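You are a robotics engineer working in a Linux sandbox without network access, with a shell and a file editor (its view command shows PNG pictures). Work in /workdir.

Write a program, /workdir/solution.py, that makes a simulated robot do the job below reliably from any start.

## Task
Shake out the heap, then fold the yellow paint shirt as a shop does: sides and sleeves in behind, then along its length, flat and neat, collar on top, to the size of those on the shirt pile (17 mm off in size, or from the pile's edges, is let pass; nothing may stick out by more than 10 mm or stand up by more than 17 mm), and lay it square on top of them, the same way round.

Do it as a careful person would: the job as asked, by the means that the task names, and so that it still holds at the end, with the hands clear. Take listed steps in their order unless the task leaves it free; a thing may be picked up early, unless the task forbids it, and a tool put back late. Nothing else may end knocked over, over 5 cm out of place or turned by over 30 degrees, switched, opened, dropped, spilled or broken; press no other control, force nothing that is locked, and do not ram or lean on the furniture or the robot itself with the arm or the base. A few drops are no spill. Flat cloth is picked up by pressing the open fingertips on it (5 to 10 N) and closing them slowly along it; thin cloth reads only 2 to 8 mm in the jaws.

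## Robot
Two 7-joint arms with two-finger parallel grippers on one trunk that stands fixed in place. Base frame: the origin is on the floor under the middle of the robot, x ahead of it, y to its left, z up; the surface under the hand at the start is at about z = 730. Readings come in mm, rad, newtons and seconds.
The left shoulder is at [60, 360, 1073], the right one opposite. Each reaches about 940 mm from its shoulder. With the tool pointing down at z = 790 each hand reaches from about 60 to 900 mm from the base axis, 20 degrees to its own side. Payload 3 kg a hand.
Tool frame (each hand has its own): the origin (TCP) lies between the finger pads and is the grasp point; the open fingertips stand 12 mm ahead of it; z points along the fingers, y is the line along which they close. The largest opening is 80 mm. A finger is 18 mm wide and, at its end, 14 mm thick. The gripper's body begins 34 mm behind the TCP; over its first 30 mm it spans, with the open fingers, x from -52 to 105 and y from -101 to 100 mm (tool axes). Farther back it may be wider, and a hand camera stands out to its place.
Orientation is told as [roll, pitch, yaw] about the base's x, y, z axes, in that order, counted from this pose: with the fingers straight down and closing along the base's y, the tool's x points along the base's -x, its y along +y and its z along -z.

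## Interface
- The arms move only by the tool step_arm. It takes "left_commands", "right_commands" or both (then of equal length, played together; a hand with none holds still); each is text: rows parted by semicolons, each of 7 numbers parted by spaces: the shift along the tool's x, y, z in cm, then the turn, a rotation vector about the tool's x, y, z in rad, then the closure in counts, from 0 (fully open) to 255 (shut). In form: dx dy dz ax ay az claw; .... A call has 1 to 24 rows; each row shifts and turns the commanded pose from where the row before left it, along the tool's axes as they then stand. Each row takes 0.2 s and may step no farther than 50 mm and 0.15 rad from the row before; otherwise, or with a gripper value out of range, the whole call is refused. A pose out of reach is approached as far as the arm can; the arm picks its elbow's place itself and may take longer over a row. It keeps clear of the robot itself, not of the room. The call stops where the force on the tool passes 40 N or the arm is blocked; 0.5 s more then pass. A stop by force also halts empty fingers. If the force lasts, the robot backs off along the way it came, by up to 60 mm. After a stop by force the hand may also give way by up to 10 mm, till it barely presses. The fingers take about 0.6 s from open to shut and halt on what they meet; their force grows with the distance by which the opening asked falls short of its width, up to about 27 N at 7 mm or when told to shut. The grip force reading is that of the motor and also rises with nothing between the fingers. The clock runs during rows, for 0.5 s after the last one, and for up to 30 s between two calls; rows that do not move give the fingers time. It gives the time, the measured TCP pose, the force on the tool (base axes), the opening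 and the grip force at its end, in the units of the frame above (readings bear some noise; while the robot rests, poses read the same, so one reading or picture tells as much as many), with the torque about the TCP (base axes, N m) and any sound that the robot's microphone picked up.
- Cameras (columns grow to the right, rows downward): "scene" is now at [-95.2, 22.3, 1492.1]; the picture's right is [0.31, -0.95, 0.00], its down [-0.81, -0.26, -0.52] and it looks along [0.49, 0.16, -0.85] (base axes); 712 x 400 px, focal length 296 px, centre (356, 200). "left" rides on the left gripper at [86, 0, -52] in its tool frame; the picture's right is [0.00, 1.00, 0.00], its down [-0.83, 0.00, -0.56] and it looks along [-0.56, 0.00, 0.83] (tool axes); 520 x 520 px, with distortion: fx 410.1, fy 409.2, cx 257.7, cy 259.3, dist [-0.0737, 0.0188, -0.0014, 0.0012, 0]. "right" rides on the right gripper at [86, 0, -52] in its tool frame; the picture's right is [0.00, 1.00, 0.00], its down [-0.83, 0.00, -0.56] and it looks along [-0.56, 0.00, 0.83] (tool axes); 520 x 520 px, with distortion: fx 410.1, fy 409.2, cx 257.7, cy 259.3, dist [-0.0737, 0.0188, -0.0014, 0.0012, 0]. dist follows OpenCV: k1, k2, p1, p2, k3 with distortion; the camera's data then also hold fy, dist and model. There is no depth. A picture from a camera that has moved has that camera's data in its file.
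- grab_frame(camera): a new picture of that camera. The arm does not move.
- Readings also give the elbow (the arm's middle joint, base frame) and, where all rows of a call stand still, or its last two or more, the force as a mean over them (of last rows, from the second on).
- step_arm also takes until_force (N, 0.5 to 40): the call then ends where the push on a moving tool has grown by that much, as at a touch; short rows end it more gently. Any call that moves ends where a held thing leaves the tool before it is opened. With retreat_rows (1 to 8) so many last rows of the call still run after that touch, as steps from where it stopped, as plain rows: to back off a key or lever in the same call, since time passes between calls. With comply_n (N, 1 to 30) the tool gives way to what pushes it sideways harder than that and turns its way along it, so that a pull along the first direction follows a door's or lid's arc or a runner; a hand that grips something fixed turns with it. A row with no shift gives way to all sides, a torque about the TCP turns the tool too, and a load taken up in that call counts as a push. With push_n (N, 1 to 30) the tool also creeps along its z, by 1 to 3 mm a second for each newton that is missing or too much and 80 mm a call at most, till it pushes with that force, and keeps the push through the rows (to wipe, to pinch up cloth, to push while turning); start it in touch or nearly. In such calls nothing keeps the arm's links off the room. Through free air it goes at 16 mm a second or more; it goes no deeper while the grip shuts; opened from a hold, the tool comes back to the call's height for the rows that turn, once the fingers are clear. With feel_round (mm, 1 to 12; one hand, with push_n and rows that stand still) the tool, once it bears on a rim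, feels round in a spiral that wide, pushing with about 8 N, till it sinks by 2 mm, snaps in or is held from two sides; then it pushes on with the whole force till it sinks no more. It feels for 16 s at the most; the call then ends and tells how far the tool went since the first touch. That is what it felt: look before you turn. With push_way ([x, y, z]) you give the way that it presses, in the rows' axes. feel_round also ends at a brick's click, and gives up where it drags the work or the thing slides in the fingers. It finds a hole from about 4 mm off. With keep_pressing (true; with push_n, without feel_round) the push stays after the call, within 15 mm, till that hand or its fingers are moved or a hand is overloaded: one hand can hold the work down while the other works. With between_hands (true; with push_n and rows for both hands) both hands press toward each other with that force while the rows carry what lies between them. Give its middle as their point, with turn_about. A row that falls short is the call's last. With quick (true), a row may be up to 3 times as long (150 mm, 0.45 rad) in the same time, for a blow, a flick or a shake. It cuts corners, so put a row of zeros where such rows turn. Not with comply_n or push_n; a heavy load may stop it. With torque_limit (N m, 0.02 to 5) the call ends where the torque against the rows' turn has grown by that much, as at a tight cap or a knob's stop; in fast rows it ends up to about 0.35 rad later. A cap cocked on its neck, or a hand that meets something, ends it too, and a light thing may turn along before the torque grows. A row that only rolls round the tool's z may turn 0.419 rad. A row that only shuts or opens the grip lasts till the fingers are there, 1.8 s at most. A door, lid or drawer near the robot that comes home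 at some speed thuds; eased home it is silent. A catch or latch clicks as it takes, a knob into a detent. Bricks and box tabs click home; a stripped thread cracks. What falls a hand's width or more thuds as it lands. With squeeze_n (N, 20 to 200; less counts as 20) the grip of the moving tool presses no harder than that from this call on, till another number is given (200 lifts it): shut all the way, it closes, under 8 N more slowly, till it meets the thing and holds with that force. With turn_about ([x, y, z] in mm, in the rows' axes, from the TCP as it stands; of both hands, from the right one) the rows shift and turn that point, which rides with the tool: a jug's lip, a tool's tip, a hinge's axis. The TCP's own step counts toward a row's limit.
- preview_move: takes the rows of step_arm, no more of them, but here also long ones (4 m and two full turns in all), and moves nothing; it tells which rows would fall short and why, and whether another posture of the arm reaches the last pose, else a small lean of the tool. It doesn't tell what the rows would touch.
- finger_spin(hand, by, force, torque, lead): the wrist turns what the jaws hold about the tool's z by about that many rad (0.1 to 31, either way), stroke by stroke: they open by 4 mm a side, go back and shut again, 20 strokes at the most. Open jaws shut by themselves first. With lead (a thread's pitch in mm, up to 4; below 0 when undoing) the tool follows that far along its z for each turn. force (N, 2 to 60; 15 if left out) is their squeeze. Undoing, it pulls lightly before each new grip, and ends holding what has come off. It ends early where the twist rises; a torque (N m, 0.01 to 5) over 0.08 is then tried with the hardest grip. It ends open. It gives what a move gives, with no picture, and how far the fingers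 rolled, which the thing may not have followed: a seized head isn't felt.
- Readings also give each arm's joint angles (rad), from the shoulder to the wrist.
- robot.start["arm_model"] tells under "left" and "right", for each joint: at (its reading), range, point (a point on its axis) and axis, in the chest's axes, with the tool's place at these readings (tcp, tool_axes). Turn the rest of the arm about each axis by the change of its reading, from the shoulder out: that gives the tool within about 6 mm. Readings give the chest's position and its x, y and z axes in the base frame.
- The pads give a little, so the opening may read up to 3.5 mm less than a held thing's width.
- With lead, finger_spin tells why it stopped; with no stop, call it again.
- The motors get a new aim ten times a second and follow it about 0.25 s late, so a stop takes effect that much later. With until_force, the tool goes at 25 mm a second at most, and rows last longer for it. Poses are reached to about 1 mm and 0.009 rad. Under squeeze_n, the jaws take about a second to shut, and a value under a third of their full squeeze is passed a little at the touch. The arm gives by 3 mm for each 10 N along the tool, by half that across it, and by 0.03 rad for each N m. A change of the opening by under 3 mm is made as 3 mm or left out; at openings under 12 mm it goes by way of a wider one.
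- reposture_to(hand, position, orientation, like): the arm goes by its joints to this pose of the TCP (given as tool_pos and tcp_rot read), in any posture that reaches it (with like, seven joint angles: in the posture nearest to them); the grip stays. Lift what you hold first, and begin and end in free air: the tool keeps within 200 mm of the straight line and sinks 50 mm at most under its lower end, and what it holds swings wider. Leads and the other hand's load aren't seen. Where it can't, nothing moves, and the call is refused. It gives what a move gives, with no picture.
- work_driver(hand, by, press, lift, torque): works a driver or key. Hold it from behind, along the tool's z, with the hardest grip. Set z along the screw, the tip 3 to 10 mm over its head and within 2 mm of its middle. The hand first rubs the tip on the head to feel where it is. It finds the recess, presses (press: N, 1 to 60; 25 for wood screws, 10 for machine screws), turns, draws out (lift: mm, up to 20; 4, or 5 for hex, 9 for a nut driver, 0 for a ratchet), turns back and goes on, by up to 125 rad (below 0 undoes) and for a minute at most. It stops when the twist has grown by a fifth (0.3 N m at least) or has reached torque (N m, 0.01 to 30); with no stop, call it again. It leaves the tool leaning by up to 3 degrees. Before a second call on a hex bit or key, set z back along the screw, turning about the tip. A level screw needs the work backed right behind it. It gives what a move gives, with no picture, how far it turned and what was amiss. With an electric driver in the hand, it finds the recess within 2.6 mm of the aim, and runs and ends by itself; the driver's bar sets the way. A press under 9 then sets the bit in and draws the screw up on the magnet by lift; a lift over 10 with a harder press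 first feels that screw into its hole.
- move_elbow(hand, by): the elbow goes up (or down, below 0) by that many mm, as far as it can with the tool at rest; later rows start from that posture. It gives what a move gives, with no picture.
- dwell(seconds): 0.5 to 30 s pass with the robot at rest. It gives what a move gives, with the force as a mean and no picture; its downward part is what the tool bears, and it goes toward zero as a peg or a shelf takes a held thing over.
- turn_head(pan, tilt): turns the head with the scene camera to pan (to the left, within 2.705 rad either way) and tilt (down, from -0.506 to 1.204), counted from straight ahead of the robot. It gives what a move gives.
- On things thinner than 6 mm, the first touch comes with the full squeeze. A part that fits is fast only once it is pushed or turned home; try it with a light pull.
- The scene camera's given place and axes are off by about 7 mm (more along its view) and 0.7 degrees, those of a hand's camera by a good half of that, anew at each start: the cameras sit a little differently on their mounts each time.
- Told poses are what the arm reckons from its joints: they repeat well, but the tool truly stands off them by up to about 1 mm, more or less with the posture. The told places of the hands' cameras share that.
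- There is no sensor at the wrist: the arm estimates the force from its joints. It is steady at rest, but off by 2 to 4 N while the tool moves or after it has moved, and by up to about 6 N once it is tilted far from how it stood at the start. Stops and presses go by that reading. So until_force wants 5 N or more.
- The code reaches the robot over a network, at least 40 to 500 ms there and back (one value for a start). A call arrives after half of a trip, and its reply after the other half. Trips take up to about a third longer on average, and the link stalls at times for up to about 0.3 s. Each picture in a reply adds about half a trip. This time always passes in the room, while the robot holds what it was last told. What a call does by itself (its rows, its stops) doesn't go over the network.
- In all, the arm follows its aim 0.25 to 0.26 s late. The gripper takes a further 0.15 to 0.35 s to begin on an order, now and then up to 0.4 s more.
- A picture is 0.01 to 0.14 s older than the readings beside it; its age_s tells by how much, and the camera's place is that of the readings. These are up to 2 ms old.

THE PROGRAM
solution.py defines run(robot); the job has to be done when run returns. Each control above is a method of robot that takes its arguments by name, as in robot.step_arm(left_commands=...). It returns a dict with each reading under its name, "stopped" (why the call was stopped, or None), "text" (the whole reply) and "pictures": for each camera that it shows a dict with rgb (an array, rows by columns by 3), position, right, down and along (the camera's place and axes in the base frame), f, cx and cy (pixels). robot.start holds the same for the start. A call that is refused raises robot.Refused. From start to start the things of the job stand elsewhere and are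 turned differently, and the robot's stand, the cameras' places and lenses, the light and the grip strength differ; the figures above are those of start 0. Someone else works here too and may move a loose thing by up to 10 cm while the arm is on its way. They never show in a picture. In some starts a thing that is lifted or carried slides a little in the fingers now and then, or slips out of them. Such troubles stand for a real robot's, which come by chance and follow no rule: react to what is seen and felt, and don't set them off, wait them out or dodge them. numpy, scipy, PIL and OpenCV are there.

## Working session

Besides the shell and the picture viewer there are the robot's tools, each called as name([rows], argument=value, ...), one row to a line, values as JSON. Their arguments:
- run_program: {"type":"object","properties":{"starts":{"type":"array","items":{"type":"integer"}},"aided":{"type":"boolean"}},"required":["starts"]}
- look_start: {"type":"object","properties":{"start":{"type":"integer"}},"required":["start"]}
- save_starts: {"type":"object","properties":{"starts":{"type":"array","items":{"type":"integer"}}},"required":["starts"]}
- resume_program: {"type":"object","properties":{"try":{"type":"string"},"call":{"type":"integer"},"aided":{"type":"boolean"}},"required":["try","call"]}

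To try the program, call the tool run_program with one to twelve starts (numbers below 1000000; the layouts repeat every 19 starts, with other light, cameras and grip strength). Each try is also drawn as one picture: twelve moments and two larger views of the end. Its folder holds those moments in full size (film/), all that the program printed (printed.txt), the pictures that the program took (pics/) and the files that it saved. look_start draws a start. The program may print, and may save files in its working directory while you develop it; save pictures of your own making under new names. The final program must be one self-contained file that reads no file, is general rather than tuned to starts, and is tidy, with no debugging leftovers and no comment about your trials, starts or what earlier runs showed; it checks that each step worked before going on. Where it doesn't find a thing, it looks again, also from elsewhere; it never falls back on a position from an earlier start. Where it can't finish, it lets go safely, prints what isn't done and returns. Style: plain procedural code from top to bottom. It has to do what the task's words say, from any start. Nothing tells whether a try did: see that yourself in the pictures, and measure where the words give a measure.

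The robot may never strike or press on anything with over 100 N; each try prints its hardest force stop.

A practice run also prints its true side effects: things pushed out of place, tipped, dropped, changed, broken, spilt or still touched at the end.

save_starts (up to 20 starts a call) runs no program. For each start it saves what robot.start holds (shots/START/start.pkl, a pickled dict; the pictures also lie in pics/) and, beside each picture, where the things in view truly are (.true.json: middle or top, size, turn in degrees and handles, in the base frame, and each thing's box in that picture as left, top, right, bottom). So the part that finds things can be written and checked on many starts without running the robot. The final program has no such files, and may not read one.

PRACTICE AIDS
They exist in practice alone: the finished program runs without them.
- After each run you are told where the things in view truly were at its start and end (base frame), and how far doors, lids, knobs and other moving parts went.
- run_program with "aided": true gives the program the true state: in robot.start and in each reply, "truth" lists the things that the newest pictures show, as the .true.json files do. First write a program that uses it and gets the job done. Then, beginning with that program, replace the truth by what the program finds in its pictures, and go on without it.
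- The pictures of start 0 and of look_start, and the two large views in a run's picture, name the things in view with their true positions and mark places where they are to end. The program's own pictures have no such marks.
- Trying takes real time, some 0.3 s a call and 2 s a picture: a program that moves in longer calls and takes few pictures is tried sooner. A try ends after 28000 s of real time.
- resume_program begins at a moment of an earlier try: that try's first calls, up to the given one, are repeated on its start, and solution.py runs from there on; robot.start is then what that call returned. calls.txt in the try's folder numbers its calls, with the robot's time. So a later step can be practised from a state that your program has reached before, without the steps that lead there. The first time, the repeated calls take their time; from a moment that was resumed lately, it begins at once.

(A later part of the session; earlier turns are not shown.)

```bash
cd /workdir && ls; ls dev; cat dev/mk.sh dev/logtail.py dev/snaps.py dev/mkres.py dev/final.py dev/stage.py; ls runs | tail -30
```

```text
__pycache__
dev
pics
runs
shots
solution.py
src
src_023
start0
cal0.py
cal1.py
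dry.py
e1.py
e2.py
e3.py
e4.py
elb.py
fake.py
final.py
fk.sh
guard.py
hmap.py
ids.py
kin0.py
last.py
lib0.py
lib1.py
lib2.py
logtail.py
looks.py
mk.sh
mkres.py
mont.py
p1.py
pushx.py
rep.sh
res17.py
res8.py
snaps.py
stage.py
synth.py
t.py
t4.py
v16.py
v17.py
v8.py
vis0.py
x1.py
x2.py
x3.py
x4.py
x5.py
x6.py
x7.py
#!/bin/bash
# usage: mk.sh files...  : development build
cd /workdir; cat src/[a-e]_*.py "$@" dev/guard.py > solution.py; python -m py_compile solution.py


# ================================================================ development only
import time, pickle, traceback
T0 = time.time(); COUNT = [0, 0]
np.set_printoptions(precision=1, suppress=True, linewidth=220)
IDS = {608839: 0, 407568: 1, 534032: 2, 601611: 3, 640289: 4, 409057: 5, 490482: 6, 527770: 7, 612360: 8, 589675: 9, 581996: 10, 478564: 11, 581303: 12, 508332: 13, 583512: 14, 549209: 15, 620863: 16, 516627: 17, 650941: 18}
def layout(robot):
    key = robot.start['left_tool_pos'][0]+robot.start['right_tool_pos'][0]*1000
    return IDS[min(IDS, key=lambda k: abs(k-key))]
def dbg(*a):
    with open('log.txt', 'a') as f: print(*a, file=f)
def brief(o):
    if isinstance(o, SimpleNamespace): return {k: (np.round(np.asarray(v, float), 3 if k in ('axis', 'stitch', 'inward') else 1).tolist()) for k, v in vars(o).items() if np.isscalar(v) or (isinstance(v, np.ndarray) and v.size < 5)}
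    if isinstance(o, (tuple, list)): return [brief(v) for v in o]
    return o
_call = call
def call(control, **a):
    r = _call(control, **a); COUNT[0] += 1; R = now.reading
    who = [f.name for f in traceback.extract_stack()[-9:-1] if f.name not in ('move', 'play', 'wrapped', 'run', 'call', '<module>', '<listcomp>')]
    dbg(f"[{COUNT[0]}] t={R['time_s']} real={time.time()-T0:.0f} {control} {a.get('camera', '')} {'>'.join(who[-3:])}")
    if control != 'grab_frame':
        for h in HANDS:
            if control != 'step_arm' or h+'_commands' in a:
                dbg('    ', h[0], R[h+'_tool_pos'], 'aim', now.aim[h][0], 'F', R[h+'_force'], 'w', R[h+'_width'], 'q', np.round(R[h+'_joint angles'], 1), 'ey', R[h+'_elbow'][1])
    for l in r['text'].split('\n'):
        if not l.startswith(('taken', 'stops so', 'left_', 'right_', 'chest', 'head', 'time_s', 'left joints', 'right joints')) and 'so far: 0 N' not in l: dbg('     !', l[:300])
    for th in r.get('truth', []):
        if 'yellow' in th['name']: dbg('     T', *[f'{k}={np.array(v).astype(int).tolist() if k != "lies_open" else v}' for k, v in th.items() if k in ('top_z', 'own_corners', 'lies_open', 'neck')])
    return r
def keep(name, pics, *rest):
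    COUNT[1] += 1
    pickle.dump((pics, now.reading.get('truth'), *rest), open(f'{COUNT[1]:02d}_{name}.pkl', 'wb')); dbg('KEEP', COUNT[1], name)
def traced(name):
    f = globals()[name]
    def wrapped(*a, **k):
        r = f(*a, **k)
        if name == 'map_cloth': keep('look', a[0], a[1], a[2])
        if name == 'pile_pictures': keep('pile', r, a[0]); dbg('TRUTH', now.reading.get('truth')); return r
        dbg('RES', name, brief(r[:2]) if name == 'straight_edges' else brief(r)); return r
    globals()[name] = wrapped
for _n in ('map_cloth', 'pile_pictures', 'straight_edges', 'fit_body', 'box_round', 'read_pile', 'spot_pile', 'reach_across'): traced(_n)
def truth_of(tag):
    for th in now.reading.get('truth', []):
        if 'shirt' in th['name']: dbg('STATE', tag, {k: v for k, v in th.items() if k not in ('box',)})
for _n in ('spread_out', 'draw_out_sleeves', 'fold_side', 'fold_sides', 'fold_length', 'fetch_pile', 'transfer', 'pick_up', 'lay_on', 'inspect', 'square_up', 'pat_flat', 'track_pile', 'return_pile', 'plan_route', 'push_pile', 'withdraw', 'turn_round', 'shake_and_lay'):
    def _w(name=_n, f=globals()[_n]):
        def wrapped(*a, **k):
            dbg('==', name, COUNT[0])
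            try: r = f(*a, **k)
            except Setback as e: dbg('SETBACK', name, str(e)[:140]); raise
            dbg('RES', name, r if name == 'plan_route' else r[1].T.ravel() if name == 'inspect' else brief(r[1:] if isinstance(r, tuple) else r)); truth_of(name); return r
        return wrapped
    globals()[_n] = _w()
"""prints dev code that restores the calibration and pile of earlier tries; keyed by the joint readings at resume"""
import sys,pickle,glob,numpy as np
ns={}
exec(''.join(open(f).read() for f in sorted(glob.glob('/workdir/src/[a-e]_*.py'))),ns)
out={}
for d in sys.argv[1:]:
    pics,truth,mid,z=pickle.load(open(f'/workdir/runs/{d}/01_look.pkl','rb')); cams={}
    for h,p in zip(('left','right'),pics):
        t,R=p['tool']; cams[h]=[np.round(R.T@(p['position']-t),2).tolist()]+[np.round(R.T@p[k],5).tolist() for k in ('right','down','along')]
    pp=pickle.load(open(sorted(glob.glob(f'/workdir/runs/{d}/*_pile.pkl'))[0],'rb')); pile=ns['read_pile'](pp[0],pp[2])
    ns['now'].lane=-40; ns['survey'](ns['map_cloth'](pics,mid,z),pile)
    out[d]=dict(cams=cams,front=float(ns['now'].front),lane=ns['now'].lane,pile={k:np.asarray(v).tolist() for k,v in vars(pile).items()})
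print('SAVED =',out)
print('''
def picture_from(camera, reply=None):
    picture = (reply or call('grab_frame', camera=camera))['pictures'][camera]
    if camera not in HANDS: return picture
    t, R = pose(camera); c = np.array(now.cams[camera]) @ R.T
    return {**picture, 'tool': (t, R), 'opening': now.reading[camera + '_width'], 'position': t + c[0], 'right': c[1], 'down': c[2], 'along': c[3]}
def resumed(robot, name):
    s = SAVED[name]; now.robot, now.reading, now.cams, now.lane, now.front = robot, robot.start, s['cams'], s['lane'], s['front']
    now.aim = {hand: pose(hand) for hand in HANDS}
    now.opening = {h: (0 if robot.start[h + '_width'] < 9 else robot.start[h + '_width']) for h in HANDS}
    dbg('RESUMED', name, robot.start['time_s'], time.ctime())
    return SimpleNamespace(**{k: np.array(v) if isinstance(v, list) else v for k, v in s['pile'].items()})
def state(tag):
    for th in now.reading.get('truth', []):
        if 'yellow' in th['name']: dbg('STATE', tag, *[f'{k}={np.array(v).astype(int).tolist() if k != "lies_open" else v}' for k, v in th.items() if k in ('top_z', 'centre', 'own_corners', 'lies_open', 'neck')])
def graze(tag, hand, target, way, far=230, height=95):
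    """a low view of target, looking along way"""
    way = np.array(way, float); R = facing(-way, 0.55 * way)
    cam = at_height(np.array(target) - far * way, height + 45)
    move({hand: (at_height(now.aim[hand][0], max(150, now.aim[hand][0][2] - TABLE)),)}, {hand: (cam - R @ CAMERA_AT + [0, 0, 60], R, 80)}, {hand: (cam - R @ CAMERA_AT,)})
    snap(tag, [hand]); move(shifted([hand], np.array([0, 0, 100])))
''')
"""usage: final.py out run which(0 first inspect, -1 last) starts... : the shirt on the pile with the true pile outline, in the pile's axes"""
import sys,re
exec(open('/workdir/dev/hmap.py').read().split("if __name__=='__main__':\n    cols")[0])
out,run=sys.argv[1:3]; name,which={'lay':('inspect',0),'pat':('inspect',-1),'end':('track_pile',-1)}[sys.argv[3]]; ims=[]
for s in sys.argv[4:]:
    d=f'/workdir/runs/{run}_start{s}'; got=[]; var=''
    for l in open(d+'/log.txt'):
        if l.startswith('KEEP'): last=f'{d}/{int(l.split()[1]):02d}_{l.split()[2]}.pkl'
        if l.startswith('RES '+name): got.append((last,l[12:].strip()))
        if l.startswith('LAYOUT'): var=re.sub(r"[{}' ]",'',l.split(' ',2)[2].strip())
    if not got: continue
    D=pickle.load(open(got[which][0],'rb')); T={t['name'].split()[-3]:t for t in D[1] if 'shirt' in t['name']}
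    if 'purple' not in T and 'teal' not in T: print(s,'no pile'); continue
    P=T.get('purple') or T.get('teal'); mid=np.array(P['centre'][:2]); a=np.radians(P['yaw']+90); ax=np.array([np.cos(a),np.sin(a)]); ac=np.array([-ax[1],ax[0]])
    c=ns['map_cloth'](D[0],mid,783,(440,440)); p=(c.outline-mid)@np.column_stack([ax,ac]); b=ns['box_round'](p,np.array([1.,0]))
    ov=np.array([p[:,0].max()-114.5,-p[:,0].min()-114.5,p[:,1].max()-94.5,-p[:,1].min()-94.5])
    w=[np.ptp(p[np.abs(p[:,0]-u)<4,1]) if np.any(np.abs(p[:,0]-u)<4) else 0 for u in (p[:,0].min()+25,0,p[:,0].max()-45)]
    dt=(np.array(T['teal']['centre'][:2])-mid)@np.column_stack([ax,ac]) if 'teal' in T else ''
    print(s,var,'over c/f/l/r',np.round(ov),f'box {b.length:.0f}x{b.width:.0f} {np.degrees(np.arctan2(b.axis[1],b.axis[0])):.0f}deg','w',np.round(w),'top',T['yellow']['top_z'],'teal',np.round(dt) if len(dt) else '')
    im=top(D[0],mid,786,(400,400),k=0); M=cv2.getRotationMatrix2D((200,200),-np.degrees(a),1); im=cv2.warpAffine(im,M,(400,400))[50:350,70:330].copy()
    cv2.rectangle(im,(130-94,150-114),(130+94,150+114),(0,0,255),1); cv2.putText(im,s,(3,14),0,0.5,(255,0,0),1); ims.append(im)
while len(ims)>6 and len(ims)%6: ims.append(ims[0]*0)
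Image.fromarray(np.vstack([np.hstack(ims[i:i+6]) for i in range(0,len(ims),6)])).save(out)
"""usage: stage.py out run scale which starts... ; which = comma list of log stage names; top view of the last picture taken in each"""
import sys,re
exec(open('/workdir/dev/looks.py').read().split("if __name__")[0])
out,run,scale,which=sys.argv[1],sys.argv[2],float(sys.argv[3]),sys.argv[4].split(','); cols=[]
for s in sys.argv[5:]:
    d=f'/workdir/runs/{run}_start{s}'; last=None; got={}
    for l in open(d+'/log.txt'):
        if l.startswith('KEEP'): last=f'{d}/{int(l.split()[1]):02d}_{l.split()[2]}.pkl'
        if l.startswith('RES ') and l.split()[1] in which: got.setdefault(l.split()[1],[]).append(last)
    col=[]
    for w in which:
        size={'inspect':(330,300),'fold_length':(330,300),'fold_sides':(500,300)}.get(w,(500,560))
        if w not in got: im=np.zeros((size[0],size[1],3),np.uint8)
        else:
            D=pickle.load(open(got[w][0],'rb'))
            if w=='inspect': im=top(D[0],D[2],D[3],size,k=1)
            else: c=ns['map_cloth'](D[0],D[2],D[3]); im=top(D[0],(c.outline.min(0)+c.outline.max(0))/2,D[3],size,k=0)
        im=cv2.resize(im,None,fx=scale,fy=scale,interpolation=cv2.INTER_AREA); cv2.putText(im,s,(3,14),0,0.5,(255,0,0),1); col.append(im)
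    W=max(c.shape[1] for c in col); cols.append(np.vstack([np.pad(c,((0,0),(0,W-c.shape[1]),(0,0))) for c in col]))
Image.fromarray(np.hstack(cols)).save(out)
018_start5
018_start7
019_start41
020_start41
021_start41
022_start41
023_start1
023_start10
023_start12
023_start15
023_start16
023_start17
023_start2
023_start4
023_start6
023_start7
023_start8
023_start9
024_start57
024_start60
024_start62
024_start63
024_start64
024_start65
024_start68
024_start70
024_start71
024_start72
024_start73
024_start75
```

```bash
cd /workdir && python dev/final.py /tmp/a.png 024 lay 57 60 62 63 64 65 68 70 71 72 73 75 2>&1 | tail -15
```

```text
57  over c/f/l/r [-6.  4.  3. -8.] box 226x183 -1deg w [170. 179. 181.] top 814.0 teal [ 2. -3.]
60  over c/f/l/r [-4.  4. 18.  1.] box 229x207 -0deg w [174. 195. 196.] top 805.0 teal [ 2. -3.]
62  over c/f/l/r [ 8. -1. -4. 11.] box 234x197 -1deg w [169. 184. 194.] top 808.0 teal [ 2. -5.]
63  over c/f/l/r [10. -0. -1.  7.] box 237x189 -7deg w [166. 179. 182.] top 808.0 teal [ 1. -5.]
64  over c/f/l/r [-2.  1. -0. -2.] box 227x187 -0deg w [170. 181. 175.] top 806.0 teal [ 1. -5.]
65  over c/f/l/r [ 4.  5. 21.  9.] box 232x219 -6deg w [177. 213. 208.] top 802.0 teal [1. 1.]
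68  over c/f/l/r [-2.  1. -2.  4.] box 226x191 -2deg w [167. 182. 189.] top 808.0 teal [ 2. -4.]
70  over c/f/l/r [ 5.  5. 11. -2.] box 238x197 2deg w [175. 193. 190.] top 806.0 teal [ 1. -5.]
71  over c/f/l/r [-2.  1. -3. -2.] box 228x182 -1deg w [167. 177. 176.] top 806.0 teal [ 1. -5.]
72  over c/f/l/r [-12.   8.   2.  12.] box 225x203 -1deg w [174. 186. 201.] top 808.0 teal [ 2. -2.]
73  over c/f/l/r [-7.  5.  1.  0.] box 224x190 -3deg w [159. 180. 190.] top 810.0 teal [ 2. -3.]
75  over c/f/l/r [-4.  6. -2.  6.] box 231x193 1deg w [172. 185. 192.] top 802.0 teal [ 2. -5.]
```

View /tmp/a.png

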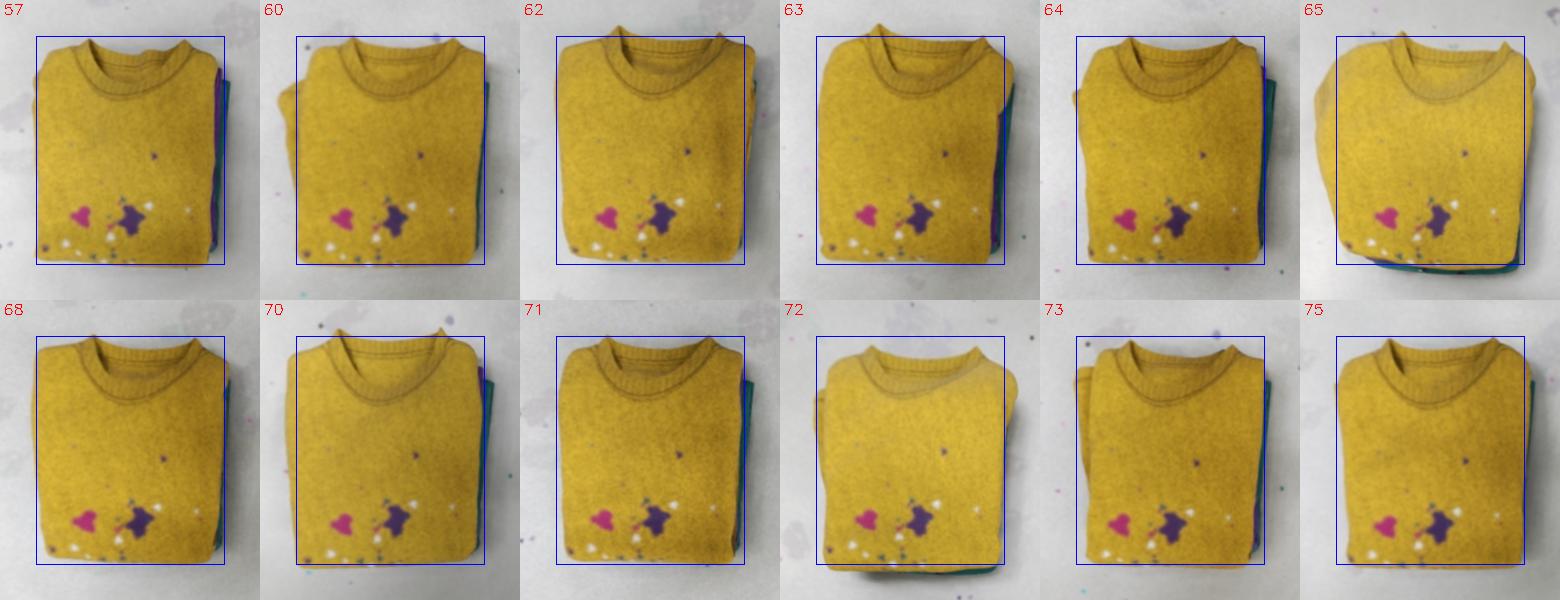

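```bash
cd /workdir && python dev/stage.py /tmp/b.png 024 0.75 fold_sides,fold_length 60 65 72 70 64 71 68 2>&1 | tail -5; for s in 60 65 72 70 64 71 68; do echo $s; grep -E "^RES (fold_sides|fold_length|reach_across)" runs/024_start$s/log.txt | grep -v reach_across | head -2 | cut -c1-200; done
```

```text
60
RES fold_sides [{'middle': [546.9, -50.9], 'axis': [-1.0, -0.021], 'length': 438.0, 'width': 176.4}]
RES fold_length {'middle': [454.4, -53.4], 'axis': [-0.999, -0.036], 'length': 212.7, 'width': 183.6}
65
RES fold_sides [{'middle': [548.9, -47.5], 'axis': [-1.0, -0.027], 'length': 440.7, 'width': 176.4}]
RES fold_length {'middle': [453.2, -46.0], 'axis': [-1.0, 0.01], 'length': 217.5, 'width': 181.7}
72
RES fold_sides [{'middle': [553.0, -50.7], 'axis': [-1.0, 0.01], 'length': 436.9, 'width': 177.4}]
RES fold_length {'middle': [454.5, -50.8], 'axis': [-1.0, -0.012], 'length': 219.8, 'width': 190.5}
70
RES fold_sides [{'middle': [546.4, -47.7], 'axis': [-1.0, -0.011], 'length': 441.9, 'width': 179.7}]
RES fold_length {'middle': [450.2, -47.1], 'axis': [-1.0, 0.008], 'length': 219.4, 'width': 182.4}
64
RES fold_sides [{'middle': [547.2, -50.5], 'axis': [-1.0, -0.018], 'length': 440.5, 'width': 173.1}]
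RES fold_length {'middle': [453.0, -54.5], 'axis': [-1.0, -0.013], 'length': 215.2, 'width': 174.8}
71
RES fold_sides [{'middle': [551.6, -54.8], 'axis': [-0.997, -0.079], 'length': 442.4, 'width': 171.5}]
RES fold_length {'middle': [457.3, -58.1], 'axis': [-0.998, -0.056], 'length': 216.5, 'width': 175.9}
68
RES fold_sides [{'middle': [546.5, -24.1], 'axis': [-1.0, -0.024], 'length': 441.8, 'width': 167.9}]
RES fold_length {'middle': [451.8, -23.3], 'axis': [-1.0, 0.013], 'length': 214.3, 'width': 171.9}
```

View /tmp/b.png

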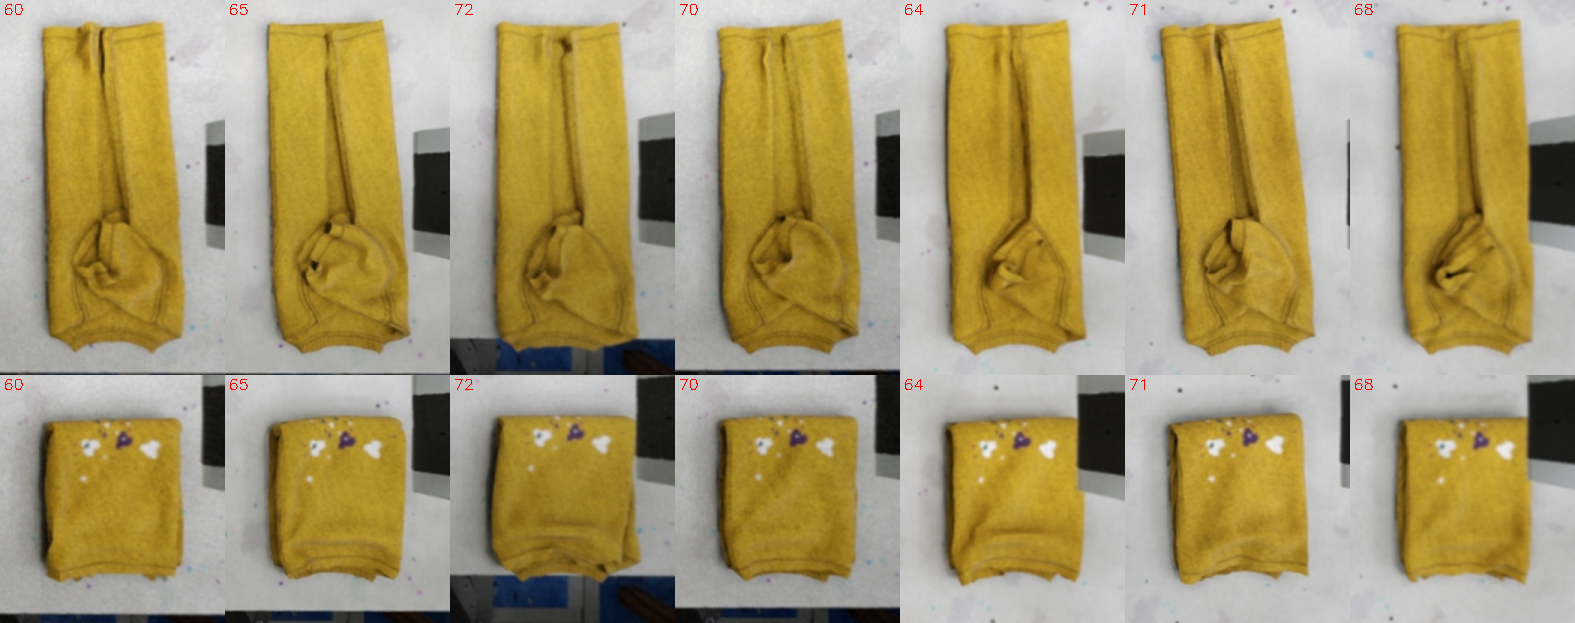

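```bash
cd /workdir && for s in 57 64 62; do echo "=== $s"; awk '/^== return_pile/{n++} n>=2' runs/024_start$s/log.txt | grep -vE "^TRUTH|^KEEP|grab_frame" | cut -c1-230 | head -60; done | head -150
```

```text
=== 57
== return_pile 197
== track_pile 197
[198] t=348.5 real=1467 reposture_to  track_pile>park>unwind
     l [499.7, 259.6, 1129.9] aim [ 500.   259.7 1130. ] F [-0.4, -0.1, 0.0] w 28.3 q [ 0.1 -0.3  0.1  2.3  0.   1.2 -1.4] ey 354.9
     r [603.8, -171.7, 1077.5] aim [ 603.4 -172.2 1078.4] F [-1.5, 0.2, -2.2] w 0.0 q [-0.4  0.5  1.1  1.7 -0.9  1.7 -0.7] ey -366.9
     T top_z=807 own_corners=[[688, -188, 776], [666, -289, 782], [600, -254, 777], [608, -296, 788]] lies_open=0.28 neck=[709, -256, 773]
[199] t=350.1 real=1469 step_arm  return_pile>track_pile>pile_pictures
     r [604.2, -310.5, 1067.5] aim [ 603.4 -311.  1067.7] F [0.7, 1.1, -0.6] w 0.0 q [-1.3  0.4  1.6  2.  -0.6  1.2 -1.1] ey -449.1
     T top_z=807 own_corners=[[688, -188, 776], [666, -289, 782], [600, -254, 777], [608, -296, 788]] lies_open=0.28 neck=[709, -256, 773]
     T top_z=807 own_corners=[[688, -188, 776], [666, -289, 782], [600, -254, 777], [608, -296, 788]] lies_open=0.28 neck=[709, -256, 773]
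[201] t=352.5 real=1473 step_arm  return_pile>track_pile>pile_pictures
     r [603.6, -172.7, 1078.6] aim [ 603.4 -172.2 1078.9] F [-0.2, 0.9, -1.6] w 0.0 q [-0.4  0.5  1.1  1.7 -0.8  1.7 -0.7] ey -362.9
     T top_z=807 own_corners=[[688, -188, 776], [666, -289, 782], [600, -254, 777], [608, -296, 788]] lies_open=0.28 neck=[709, -256, 773]
     T top_z=807 own_corners=[[688, -188, 776], [666, -289, 782], [600, -254, 777], [608, -296, 788]] lies_open=0.28 neck=[709, -256, 773]
RES map_cloth {'corner': [383.0, -482.0], 'level': 783.0, 'whole': 1.0, 'area': 38709.0, 'blots': 1306.0, 'middle': [600.3, -260.4]}
RES box_round {'middle': [601.9, -259.0], 'axis': [0.993, 0.114], 'length': 228.8, 'width': 184.5}
RES track_pile None
STATE track_pile {'name': 'yellow paint shirt', 'centre': [593.0, -263.0, 784.0], 'corners': [[716.0, -332.0, 778.0], [693.0, -169.0, 778.0], [488.0, -188.0, 784.0], [502.0, -356.0, 787.0]], 'top_z': 807.0, 'own_corners': [[688.0,
STATE track_pile {'name': 'folded purple paint shirt', 'centre': [605.0, -264.0, 761.0], 'size': [189.0, 229.0, 21.0], 'yaw': -84.0, 'tilt': 0, 'foot_top_z': [751.0, 772.0]}
STATE track_pile {'name': 'folded teal paint shirt', 'centre': [607.0, -267.0, 740.0], 'size': [189.0, 229.0, 21.0], 'yaw': -87.0, 'tilt': 0, 'foot_top_z': [728.0, 752.0]}
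[203] t=356.8 real=1479 reposture_to  return_pile>park>unwind
     l [500.1, 259.6, 1129.7] aim [ 499.8  259.8 1129.8] F [-0.4, 0.0, -0.6] w 28.3 q [ 0.1 -0.3  0.1  2.3  0.   1.2 -1.4] ey 355.0
     r [479.8, -399.8, 1129.8] aim [ 603.4 -172.3 1078.8] F [0.1, 0.9, -0.9] w 0.0 q [-1.9  0.9  2.2  2.3 -0.7  1.5 -1. ] ey -598.9
     T top_z=807 own_corners=[[688, -188, 776], [666, -289, 782], [600, -254, 777], [608, -296, 788]] lies_open=0.28 neck=[709, -256, 773]
== plan_route 203
RES plan_route [(np.float64(-142.4010764173445), np.float64(0.001402699205489613)), (np.float64(-140.46984138189538), np.float64(-0.0012814986221875793))]
STATE plan_route {'name': 'yellow paint shirt', 'centre': [593.0, -263.0, 784.0], 'corners': [[716.0, -332.0, 778.0], [693.0, -169.0, 778.0], [488.0, -188.0, 784.0], [502.0, -356.0, 787.0]], 'top_z': 807.0, 'own_corners': [[688.0,
STATE plan_route {'name': 'folded purple paint shirt', 'centre': [605.0, -264.0, 761.0], 'size': [189.0, 229.0, 21.0], 'yaw': -84.0, 'tilt': 0, 'foot_top_z': [751.0, 772.0]}
STATE plan_route {'name': 'folded teal paint shirt', 'centre': [607.0, -267.0, 740.0], 'size': [189.0, 229.0, 21.0], 'yaw': -87.0, 'tilt': 0, 'foot_top_z': [728.0, 752.0]}
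== push_pile 203
[204] t=360.2 real=1482 step_arm  insist>return_pile>push_pile
     r [579.3, -129.1, 775.4] aim [ 577.9 -129.4  774. ] F [0.4, -0.2, -0.3] w 79.8 q [-0.1  0.9  0.8  1.8 -1.2  1.4 -0.4] ey -338.0
     T top_z=807 own_corners=[[688, -188, 776], [666, -289, 782], [600, -254, 777], [608, -296, 788]] lies_open=0.28 neck=[709, -256, 773]
[205] t=361.2 real=1483 step_arm  insist>return_pile>push_pile
     r [580.4, -134.5, 749.8] aim [ 578.6 -135.4  749. ] F [-0.2, 0.7, -0.6] w 79.8 q [-0.1  1.   0.8  1.8 -1.3  1.4 -0.4] ey -337.0
     T top_z=807 own_corners=[[688, -188, 776], [666, -289, 782], [600, -254, 777], [608, -296, 788]] lies_open=0.28 neck=[709, -256, 773]
[206] t=366.1 real=1521 step_arm  return_pile>push_pile>attempt
     r [587.4, -273.0, 753.4] aim [ 589.1 -294.7  749. ] F [0.1, 1.3, -2.7] w 79.8 q [-0.4  0.8  0.7  2.1 -1.5  1.2 -0.5] ey -410.9
     ! stopped in row 21 (right hand): the force on the tool passed its limit at 40 N (the readings are from after the stop); the commanded pose is now the measured one
     T top_z=807 own_corners=[[703, -291, 776], [694, -393, 782], [624, -368, 777], [638, -409, 788]] lies_open=0.28 neck=[733, -355, 773]
[207] t=367.9 real=1529 step_arm  return_pile>push_pile>attempt
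     r [589.7, -291.6, 751.7] aim [ 589.1 -294.7  749. ] F [-1.9, 4.7, 7.6] w 79.8 q [-0.4  0.8  0.7  2.1 -1.5  1.1 -0.5] ey -419.8
     T top_z=807 own_corners=[[707, -308, 776], [701, -410, 782], [630, -387, 777], [645, -427, 788]] lies_open=0.28 neck=[739, -371, 773]
[208] t=368.7 real=1531 step_arm  insist>return_pile>push_pile
     r [585.7, -280.8, 748.7] aim [ 584.8 -281.4  749. ] F [0.4, -0.2, -2.3] w 79.8 q [-0.4  0.8  0.7  2.1 -1.5  1.1 -0.5] ey -414.9
     T top_z=807 own_corners=[[707, -308, 776], [701, -410, 782], [630, -387, 777], [645, -427, 788]] lies_open=0.28 neck=[739, -371, 773]
[209] t=369.8 real=1532 step_arm  insist>return_pile>push_pile
     r [602.2, -275.0, 748.4] aim [ 601.1 -276.   749. ] F [-1.0, 0.2, -1.6] w 79.8 q [-0.4  0.8  0.7  2.  -1.5  1.1 -0.5] ey -411.1
     T top_z=807 own_corners=[[707, -308, 776], [701, -410, 782], [630, -387, 777], [645, -427, 788]] lies_open=0.28 neck=[739, -371, 773]
[210] t=371.5 real=1539 step_arm  return_pile>push_pile>attempt
     r [612.6, -300.8, 751.9] aim [ 656.6 -423.1  749. ] F [-0.1, 2.0, -2.6] w 79.8 q [-0.4  0.8  0.7  2.  -1.5  1.1 -0.6] ey -423.0
     ! stopped in row 6 (right hand): the force on the tool passed its limit at 40 N (the readings are from after the stop); the commanded pose is now the measured one
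     T top_z=807 own_corners=[[713, -324, 776], [706, -426, 782], [635, -402, 777], [650, -443, 788]] lies_open=0.28 neck=[744, -387, 773]
[211] t=373.9 real=1549 step_arm  return_pile>push_pile>attempt
     r [621.2, -320.1, 751.4] aim [ 656.6 -423.1  749. ] F [0.3, 0.5, -1.6] w 79.8 q [-0.4  0.8  0.7  2.  -1.5  1.1 -0.6] ey -427.9
     ! stopped in row 9 (right hand): the force on the tool passed its limit at 40 N (the readings are from after the stop); the commanded pose is now the measured one
     T top_z=807 own_corners=[[722, -347, 776], [712, -449, 782], [642, -423, 777], [655, -464, 788]] lies_open=0.28 neck=[751, -412, 773]
[212] t=377.7 real=1578 step_arm  return_pile>push_pile>attempt
     r [652.8, -403.5, 754.2] aim [ 656.6 -423.1  749. ] F [-0.4, 0.3, -1.9] w 79.8 q [-0.5  0.8  0.6  1.9 -1.5  1.1 -0.7] ey -455.1
     ! stopped in row 17 (right hand): the force on the tool passed its limit at 40 N (the readings are from after the stop); the commanded pose is now the measured one
=== 64
== return_pile 185
== track_pile 185
[186] t=341.2 real=1337 reposture_to  track_pile>park>unwind
     l [500.3, 259.6, 1130.2] aim [ 500.1  259.7 1130.5] F [0.6, -0.2, 0.7] w 28.1 q [ 0.1 -0.3  0.1  2.3  0.   1.2 -1.4] ey 355.0
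     r [603.8, -169.2, 1077.9] aim [ 603.5 -168.5 1079. ] F [-1.0, 0.1, 0.2] w 0.0 q [-0.4  0.5  1.1  1.7 -0.9  1.7 -0.7] ey -367.0
     T top_z=801 own_corners=[[672, -205, 773], [692, -281, 774], [620, -229, 779], [648, -316, 790]] lies_open=0.28 neck=[714, -243, 773]
[187] t=342.8 real=1339 step_arm  return_pile>track_pile>pile_pictures
     r [603.4, -307.5, 1065.6] aim [ 603.4 -306.6 1066.9] F [-0.6, -1.1, 0.8] w 0.0 q [-1.3  0.4  1.6  2.  -0.5  1.2 -1.1] ey -450.1
     T top_z=801 own_corners=[[672, -205, 773], [692, -281, 774], [620, -229, 779], [648, -316, 790]] lies_open=0.28 neck=[714, -243, 773]
     T top_z=801 own_corners=[[672, -205, 773], [692, -281, 774], [620, -229, 779], [648, -316, 790]] lies_open=0.28 neck=[714, -243, 773]
[189] t=344.5 real=1342 step_arm  return_pile>track_pile>pile_pictures
     r [604.0, -168.6, 1078.5] aim [ 603.4 -167.8 1079.3] F [-0.1, -0.9, 1.1] w 0.0 q [-0.4  0.5  1.1  1.7 -0.8  1.7 -0.7] ey -362.1
     T top_z=801 own_corners=[[672, -205, 773], [692, -281, 774], [620, -229, 779], [648, -316, 790]] lies_open=0.28 neck=[714, -243, 773]
     T top_z=801 own_corners=[[672, -205, 773], [692, -281, 774], [620, -229, 779], [648, -316, 790]] lies_open=0.28 neck=[714, -243, 773]
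RES map_cloth {'corner': [383.0, -475.0], 'level': 783.0, 'whole': 1.0, 'area': 38926.0, 'blots': 1199.0, 'middle': [603.6, -255.9]}
RES box_round {'middle': [605.4, -252.6], 'axis': [0.99, 0.14], 'length': 232.1, 'width': 188.2}
RES track_pile None
STATE track_pile {'name': 'yellow paint shirt', 'centre': [597.0, -257.0, 783.0], 'corners': [[721.0, -322.0, 783.0], [700.0, -163.0, 778.0], [487.0, -191.0, 779.0], [506.0, -352.0, 787.0]], 'top_z': 801.0, 'own_corners': [[672.0,
STATE track_pile {'name': 'folded purple paint shirt', 'centre': [605.0, -254.0, 761.0], 'size': [189.0, 229.0, 21.0], 'yaw': -84.0, 'tilt': 0, 'foot_top_z': [751.0, 772.0]}
STATE track_pile {'name': 'folded teal paint shirt', 'centre': [607.0, -259.0, 740.0], 'size': [189.0, 229.0, 21.0], 'yaw': -87.0, 'tilt': 0, 'foot_top_z': [728.0, 752.0]}
[191] t=348.1 real=1346 reposture_to  return_pile>park>unwind
     l [500.2, 259.8, 1130.0] aim [ 500.3  259.7 1130.1] F [0.4, 0.0, -0.3] w 28.1 q [ 0.1 -0.3  0.1  2.3  0.   1.2 -1.4] ey 355.1
     r [480.1, -400.0, 1129.7] aim [ 603.6 -168.1 1079. ] F [-1.4, -1.9, 0.7] w 0.0 q [-1.9  0.9  2.2  2.3 -0.7  1.5 -1. ] ey -599.1
     T top_z=801 own_corners=[[672, -205, 773], [692, -281, 774], [620, -229, 779], [648, -316, 790]] lies_open=0.28 neck=[714, -243, 773]
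== plan_route 191
RES plan_route [(np.float64(-140.16322531288142), np.float64(0.0036244751299443897)), (np.float64(-167.31589076264643), np.float64(-0.005460572731707603))]
STATE plan_route {'name': 'yellow paint shirt', 'centre': [597.0, -257.0, 783.0], 'corners': [[721.0, -322.0, 783.0], [700.0, -163.0, 778.0], [487.0, -191.0, 779.0], [506.0, -352.0, 787.0]], 'top_z': 801.0, 'own_corners': [[672.0,
STATE plan_route {'name': 'folded purple paint shirt', 'centre': [605.0, -254.0, 761.0], 'size': [189.0, 229.0, 21.0], 'yaw': -84.0, 'tilt': 0, 'foot_top_z': [751.0, 772.0]}
STATE plan_route {'name': 'folded teal paint shirt', 'centre': [607.0, -259.0, 740.0], 'size': [189.0, 229.0, 21.0], 'yaw': -87.0, 'tilt': 0, 'foot_top_z': [728.0, 752.0]}
== push_pile 191
[192] t=351.6 real=1350 step_arm  insist>return_pile>push_pile
     r [562.8, -124.7, 773.8] aim [ 563.9 -125.3  774. ] F [-1.2, -0.5, 0.9] w 79.9 q [-0.1  0.9  0.8  1.9 -1.2  1.4 -0.4] ey -335.9
     T top_z=801 own_corners=[[672, -205, 773], [692, -281, 774], [620, -229, 779], [648, -316, 790]] lies_open=0.28 neck=[714, -243, 773]
[193] t=352.7 real=1351 step_arm  insist>return_pile>push_pile
     r [563.9, -130.4, 749.0] aim [ 564.7 -131.3  749. ] F [1.1, -0.2, 1.1] w 79.9 q [-0.1  1.   0.8  1.8 -1.3  1.4 -0.4] ey -335.0
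     T top_z=801 own_corners=[[672, -205, 773], [692, -281, 774], [620, -229, 779], [648, -316, 790]] lies_open=0.28 neck=[714, -243, 773]
[194] t=358.1 real=1403 step_arm  return_pile>push_pile>attempt
     r [561.1, -261.0, 751.2] aim [ 563.1 -263.3  749. ] F [-1.3, 5.9, 9.3] w 79.9 q [-0.4  0.7  0.7  2.2 -1.6  1.1 -0.5] ey -410.9
     T top_z=801 own_corners=[[684, -271, 773], [731, -334, 774], [644, -312, 779], [704, -383, 790]] lies_open=0.28 neck=[738, -291, 773]
[195] t=360.1 real=1423 step_arm  return_pile>push_pile>attempt
     r [565.5, -289.1, 751.8] aim [ 572.6 -305.5  749. ] F [-1.9, 0.2, 2.1] w 79.9 q [-0.4  0.7  0.7  2.3 -1.7  1.  -0.6] ey -422.1
     ! stopped in row 7 (right hand): the force on the tool passed its limit at 40 N (the readings are from after the stop); the commanded pose is now the measured one
     T top_z=801 own_corners=[[691, -289, 773], [744, -348, 774], [656, -334, 780], [721, -399, 790]] lies_open=0.28 neck=[747, -304, 773]
[196] t=362.4 real=1435 step_arm  return_pile>push_pile>attempt
     r [572.2, -302.4, 751.7] aim [ 572.6 -305.5  749. ] F [-3.6, 4.4, 9.8] w 79.9 q [-0.5  0.7  0.7  2.3 -1.8  0.9 -0.6] ey -427.8
     T top_z=801 own_corners=[[696, -299, 773], [751, -355, 774], [663, -346, 780], [731, -407, 790]] lies_open=0.28 neck=[752, -311, 773]
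[197] t=363.3 real=1437 step_arm  insist>return_pile>push_pile
     r [565.4, -294.1, 748.5] aim [ 564.1 -294.3  749. ] F [-0.7, -0.4, 0.4] w 79.9 q [-0.4  0.7  0.7  2.3 -1.8  0.9 -0.6] ey -423.9
     T top_z=801 own_corners=[[696, -299, 773], [751, -355, 774], [663, -346, 780], [731, -407, 790]] lies_open=0.28 neck=[752, -311, 773]
[198] t=364.7 real=1439 step_arm  insist>return_pile>push_pile
     r [610.6, -258.1, 748.1] aim [ 610.5 -259.2  749. ] F [-0.6, -1.0, 1.1] w 79.9 q [-0.4  0.8  0.7  2.1 -1.7  1.  -0.7] ey -411.8
     T top_z=801 own_corners=[[696, -299, 773], [751, -355, 774], [663, -346, 780], [731, -407, 790]] lies_open=0.28 neck=[752, -311, 773]
[199] t=367.8 real=1463 step_arm  return_pile>push_pile>attempt
     r [664.4, -295.6, 752.9] aim [ 719.7 -360.3  749. ] F [0.1, -0.2, 2.1] w 79.9 q [-0.4  0.9  0.7  1.9 -1.6  1.1 -0.7] ey -418.0
     ! stopped in row 13 (right hand): the force on the tool passed its limit at 40 N (the readings are from after the stop); the commanded pose is now the measured one
     T top_z=801 own_corners=[[736, -353, 773], [776, -421, 775], [692, -391, 779], [744, -467, 789]] lies_open=0.28 neck=[788, -379, 773]
[200] t=370.3 real=1477 step_arm  return_pile>push_pile>attempt
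     r [678.9, -309.1, 752.4] aim [ 737.2 -393.2  749. ] F [-0.5, 1.5, 2.2] w 79.9 q [-0.4  0.9  0.6  1.8 -1.5  1.1 -0.7] ey -417.0
     ! stopped in row 10 (right hand): the force on the tool passed its limit at 40 N (the readings are from after the stop); the commanded pose is now the measured one
     T top_z=801 own_corners=[[748, -372, 773], [782, -444, 775], [701, -406, 779], [747, -486, 789]] lies_open=0.28 neck=[797, -402, 773]
=== 62
== return_pile 184
== track_pile 184
[185] t=325.0 real=1319 reposture_to  track_pile>park>unwind
     l [500.2, 260.0, 1129.9] aim [ 500.1  259.8 1130.2] F [-1.2, -0.2, -2.2] w 27.3 q [ 0.1 -0.3  0.1  2.3  0.   1.2 -1.4] ey 354.3
     r [593.7, -171.5, 1078.1] aim [ 594.1 -170.8 1078.8] F [-1.0, -0.5, -1.5] w 0.0 q [-0.5  0.4  1.2  1.7 -0.8  1.7 -0.7] ey -366.0
     T top_z=802 own_corners=[[677, -212, 774], [686, -319, 774], [618, -218, 782], [653, -297, 784]] lies_open=0.29 neck=[713, -262, 771]
[186] t=326.5 real=1320 step_arm  return_pile>track_pile>pile_pictures
     r [593.8, -310.7, 1067.1] aim [ 594.2 -309.3 1067.4] F [-1.3, -0.1, 0.2] w 0.0 q [-1.4  0.4  1.7  2.1 -0.5  1.2 -1.1] ey -450.2
     T top_z=802 own_corners=[[677, -212, 774], [686, -319, 774], [618, -218, 782], [653, -297, 784]] lies_open=0.29 neck=[713, -262, 771]
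     T top_z=802 own_corners=[[677, -212, 774], [686, -319, 774], [618, -218, 782], [653, -297, 784]] lies_open=0.29 neck=[713, -262, 771]
[188] t=328.3 real=1322 step_arm  return_pile>track_pile>pile_pictures
     r [593.9, -170.1, 1078.1] aim [ 594.2 -170.5 1079. ] F [-0.5, -1.9, -1.4] w 0.0 q [-0.4  0.4  1.1  1.7 -0.8  1.7 -0.7] ey -363.0
     T top_z=802 own_corners=[[677, -212, 774], [686, -319, 774], [618, -218, 782], [653, -297, 784]] lies_open=0.29 neck=[713, -262, 771]
     T top_z=802 own_corners=[[677, -212, 774], [686, -319, 774], [618, -218, 782], [653, -297, 784]] lies_open=0.29 neck=[713, -262, 771]
RES map_cloth {'corner': [374.0, -479.0], 'level': 784.0, 'whole': 1.0, 'area': 41116.0, 'blots': 1353.0, 'middle': [600.5, -265.2]}
RES box_round {'middle': [599.4, -260.6], 'axis': [1.0, 0.03], 'length': 234.0, 'width': 198.6}
RES track_pile None
STATE track_pile {'name': 'yellow paint shirt', 'centre': [592.0, -266.0, 782.0], 'corners': [[708.0, -347.0, 785.0], [685.0, -157.0, 778.0], [486.0, -191.0, 789.0], [497.0, -353.0, 782.0]], 'top_z': 802.0, 'own_corners': [[677.0,
STATE track_pile {'name': 'folded purple paint shirt', 'centre': [595.0, -259.0, 761.0], 'size': [189.0, 229.0, 21.0], 'yaw': -84.0, 'tilt': 0, 'foot_top_z': [751.0, 772.0]}
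STATE track_pile {'name': 'folded teal paint shirt', 'centre': [598.0, -264.0, 740.0], 'size': [189.0, 229.0, 21.0], 'yaw': -88.0, 'tilt': 0, 'foot_top_z': [728.0, 752.0]}
[190] t=332.4 real=1327 reposture_to  return_pile>park>unwind
     l [500.1, 259.7, 1130.3] aim [ 500.2  259.9 1130. ] F [-0.3, -0.3, 0.4] w 27.3 q [ 0.1 -0.3  0.1  2.3  0.   1.2 -1.4] ey 353.9
     r [480.3, -400.0, 1129.6] aim [ 594.1 -170.4 1078.8] F [0.9, -0.7, -0.3] w 0.0 q [-1.9  0.9  2.2  2.3 -0.7  1.5 -1. ] ey -598.9
     T top_z=802 own_corners=[[677, -212, 774], [686, -319, 774], [618, -218, 782], [653, -297, 784]] lies_open=0.29 neck=[713, -262, 771]
== plan_route 190
RES plan_route [(np.float64(-102.77704751973532), np.float64(-0.005330959803846927)), (np.float64(-95.18795901649982), np.float64(0.004552714030694888))]
STATE plan_route {'name': 'yellow paint shirt', 'centre': [592.0, -266.0, 782.0], 'corners': [[708.0, -347.0, 785.0], [685.0, -157.0, 778.0], [486.0, -191.0, 789.0], [497.0, -353.0, 782.0]], 'top_z': 802.0, 'own_corners': [[677.0,
```

```bash
cd /workdir && sed -n '/^def push_pile/,/^def berth_misses/p' src_023/e_job.py; grep -n "PUSHER" src_023/a_head.py; ls runs/024_start64 | head -50; ls runs/024_start64/film; cat dev/pushx.py | head -40; cat dev/res17.py | tail -30 | cut -c1-200; cat dev/guard.py; cat dev/rep.sh
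```

```text
def push_pile(pile, arcs):
    """Pushes the pile along the arcs with the right hand's open fingertips, low against the bottom shirt."""
    def behind(place, run, bend, gap=0.0, rise=0.0, step=8):
        lean, rightward = min(overreach(place, run, bend), 0.25), -left_of(place.axis)
        rotation = facing(rightward, lean * place.axis + push_tilt(run) * rightward)
        return {'step': step, 'right': (*tips_at(push_point(place, run, bend, gap), 4 + 35 * lean + rise, rotation), opening)}

    opening = 80 if overreach(pile, *arcs[0]) < 0.08 else 56
    move(behind(pile, *arcs[0], 20, 130, 45), behind(pile, *arcs[0], 20, 25, 45))
    for run, bend in arcs:
        places = [along_arc(pile, part * run, bend) for part in np.linspace(0, 1, int(abs(run) / 15) + 2)]
        move(behind(pile, run, bend, 14, step=15))
        for _ in range(3):
            if attempt(move, *[behind(place, run, bend) for place in places]):
                break
            places = places[np.argmin([distance(push_point(place, run, bend), pose('right')[0][:2]) for place in places]):]
        pile = places[-1]
        move(behind(pile, run, bend, 14, step=15))
    move(behind(pile, *arcs[-1], 22, 130, 45))
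    return pile


def berth_misses(pile, packet):
37:PUSHER, GYRATION, PILE_LOFT, END_REST, PUSH_TILT = 14, 80, 7, 18, 0.45
01_look.pkl
02_pile.pkl
03_look.pkl
04_look.pkl
05_look.pkl
06_look.pkl
07_look.pkl
08_look.pkl
09_look.pkl
10_look.pkl
11_pile.pkl
12_pile.pkl
13_look.pkl
14_pile.pkl
15_look.pkl
16_pile.pkl
17_look.pkl
18_pile.pkl
19_look.pkl
20_pile.pkl
21_look.pkl
22_pile.pkl
23_look.pkl
24_pile.pkl
25_look.pkl
calls.txt
film
film.png
log.txt
pics
printed.txt
solution.py
00_0s.png
01_21s.png
02_39s.png
03_67s.png
04_88s.png
05_119s.png
06_144s.png
07_182s.png
08_219s.png
09_282s.png
10_332s.png
11_405s.png
VARS = [(0.7, 4, 17), (0.45, 8, 17), (0.3, 4, 17), (0.45, 4, 17), (0.7, 8, 17), (0.45, 12, 17), (0.7, 4, 7), (0.45, 8, 7), (0.3, 10, 17), (0.9, 6, 17)]
def true_pile():
    r = call('grab_frame', camera='scene'); T = {t['name'].split()[1]: t for t in r['truth'] if 'folded' in t['name']}
    p = T['purple']; a = np.radians(p['yaw'] + 90)
    return SimpleNamespace(middle=np.array(p['centre'][:2]), axis=np.array([np.cos(a), np.sin(a)]), length=221, width=181), {k: (t['centre'], t['yaw'], t['tilt']) for k, t in T.items()}
def run(robot):
    now.robot, now.reading, now.mount, now.lane = robot, robot.start, {}, -40.0
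    now.aim = {hand: pose(hand) for hand in HANDS}; now.opening = dict.fromkeys(HANDS, 80)
    k = layout(robot); call('turn_head', pan=-0.5, tilt=0.85); park_left()
    for i in range(5):
        unwind('right', at_height((500, -250), 420), facing((0, -1)))
        pile, T = true_pile()
        try: pile = push_pile(pile, [(130, angle_between(pile.axis, (1, 0)) / 300)])
        except Setback as e: print('FWD STOP', str(e)[:40]); move(shifted(['right'], [0, 0, 120]))
        unwind('right', at_height((500, -200), 420), facing((0, -1)))
        pile, T = true_pile(); lean, h, row = v = VARS[(k * 5 + i) % len(VARS)]
        ahead = -left_of(pile.axis); p = pile.middle - ahead * (pile.width / 2 + 12)
        def at(d, rise=0, step=30): return {'step': step, 'right': (*tips_at(p + d * ahead, h + rise, facing(ahead, lean * ahead)), 80)}
        res = 'ok'
        try:
            move(at(-18, 130, 45), at(-18, 30, 45), at(-14, 0, 20))
            move(at(130, 0, row + 0.5))
        except Setback as e: res = 'STOP ' + str(e)[:22]
        info = (np.round(pose('right')[0] - now.aim['right'][0], 1).tolist(), now.reading['right_force'], round((pose('right')[0][:2] - p) @ ahead))
        move(shifted(['right'], [*(-15 * ahead), 0]), shifted(['right'], [*(-25 * ahead), 130]))
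        unwind('right', at_height((500, -200), 420), facing((0, -1)))
        after, T2 = true_pile()
        print('V', v, res, *info, 'moved', np.round([(after.middle - pile.middle) @ ahead, (after.middle - pile.middle) @ pile.axis, np.degrees(angle_between(pile.axis, after.axis))]).tolist(),
              'slip', [np.round(np.subtract(t['purple'][0], t['teal'][0])[:2]).tolist() for t in (T, T2) if 'teal' in t])
SAVED = {'017_start41': {'cams': {'left': [[85.64, -1.42, -48.63], [-0.00414, 0.99999, -0.00201], [-0.82488, -0.00456, -0.56527], [-0.56528, -0.00074, 0.82489]], 'right': [[88.46, -2.21, -55.76], [0.0

def picture_from(camera, reply=None):
    picture = (reply or call('grab_frame', camera=camera))['pictures'][camera]
    if camera not in HANDS: return picture
    t, R = pose(camera); c = np.array(now.cams[camera]) @ R.T
    return {**picture, 'tool': (t, R), 'opening': now.reading[camera + '_width'], 'position': t + c[0], 'right': c[1], 'down': c[2], 'along': c[3]}
def resumed(robot, name):
    s = SAVED[name]; now.robot, now.reading, now.cams, now.lane, now.front = robot, robot.start, s['cams'], s['lane'], s['front']
    now.aim = {hand: pose(hand) for hand in HANDS}
    now.opening = {h: (0 if robot.start[h + '_width'] < 9 else robot.start[h + '_width']) for h in HANDS}
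    dbg('RESUMED', name, robot.start['time_s'], time.ctime())
    return SimpleNamespace(**{k: np.array(v) if isinstance(v, list) else v for k, v in s['pile'].items()})
def state(tag):
    for th in now.reading.get('truth', []):
        if 'yellow' in th['name']: dbg('STATE', tag, *[f'{k}={np.array(v).astype(int).tolist() if k != "lies_open" else v}' for k, v in th.items() if k in ('top_z', 'centre', 'own_corners', 'lies_open
def graze(tag, hand, target, way, far=230, height=95):
    """a low view of target, looking along way"""
    way = np.array(way, float); R = facing(-way, 0.55 * way)
    cam = at_height(np.array(target) - far * way, height + 45)
    move({hand: (at_height(now.aim[hand][0], max(150, now.aim[hand][0][2] - TABLE)),)}, {hand: (cam - R @ CAMERA_AT + [0, 0, 60], R, 80)}, {hand: (cam - R @ CAMERA_AT,)})
    snap(tag, [hand]); move(shifted([hand], np.array([0, 0, 100])))


_run = run
def run(robot):
    try: _run(robot)
    except Exception as e:
        dbg('CRASH', traceback.format_exc()); print('CRASH', repr(e)[:150])
cd /workdir; date; d=$(ls -d runs/* | tail -1); python /tmp/tr.py $d/log.txt exp | grep -v "unwind\|hands_up" | cut -c1-230; grep "RESULT\|CRASH\|held" $d/log.txt; python dev/last.py /tmp/s.png $(basename $d)
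```

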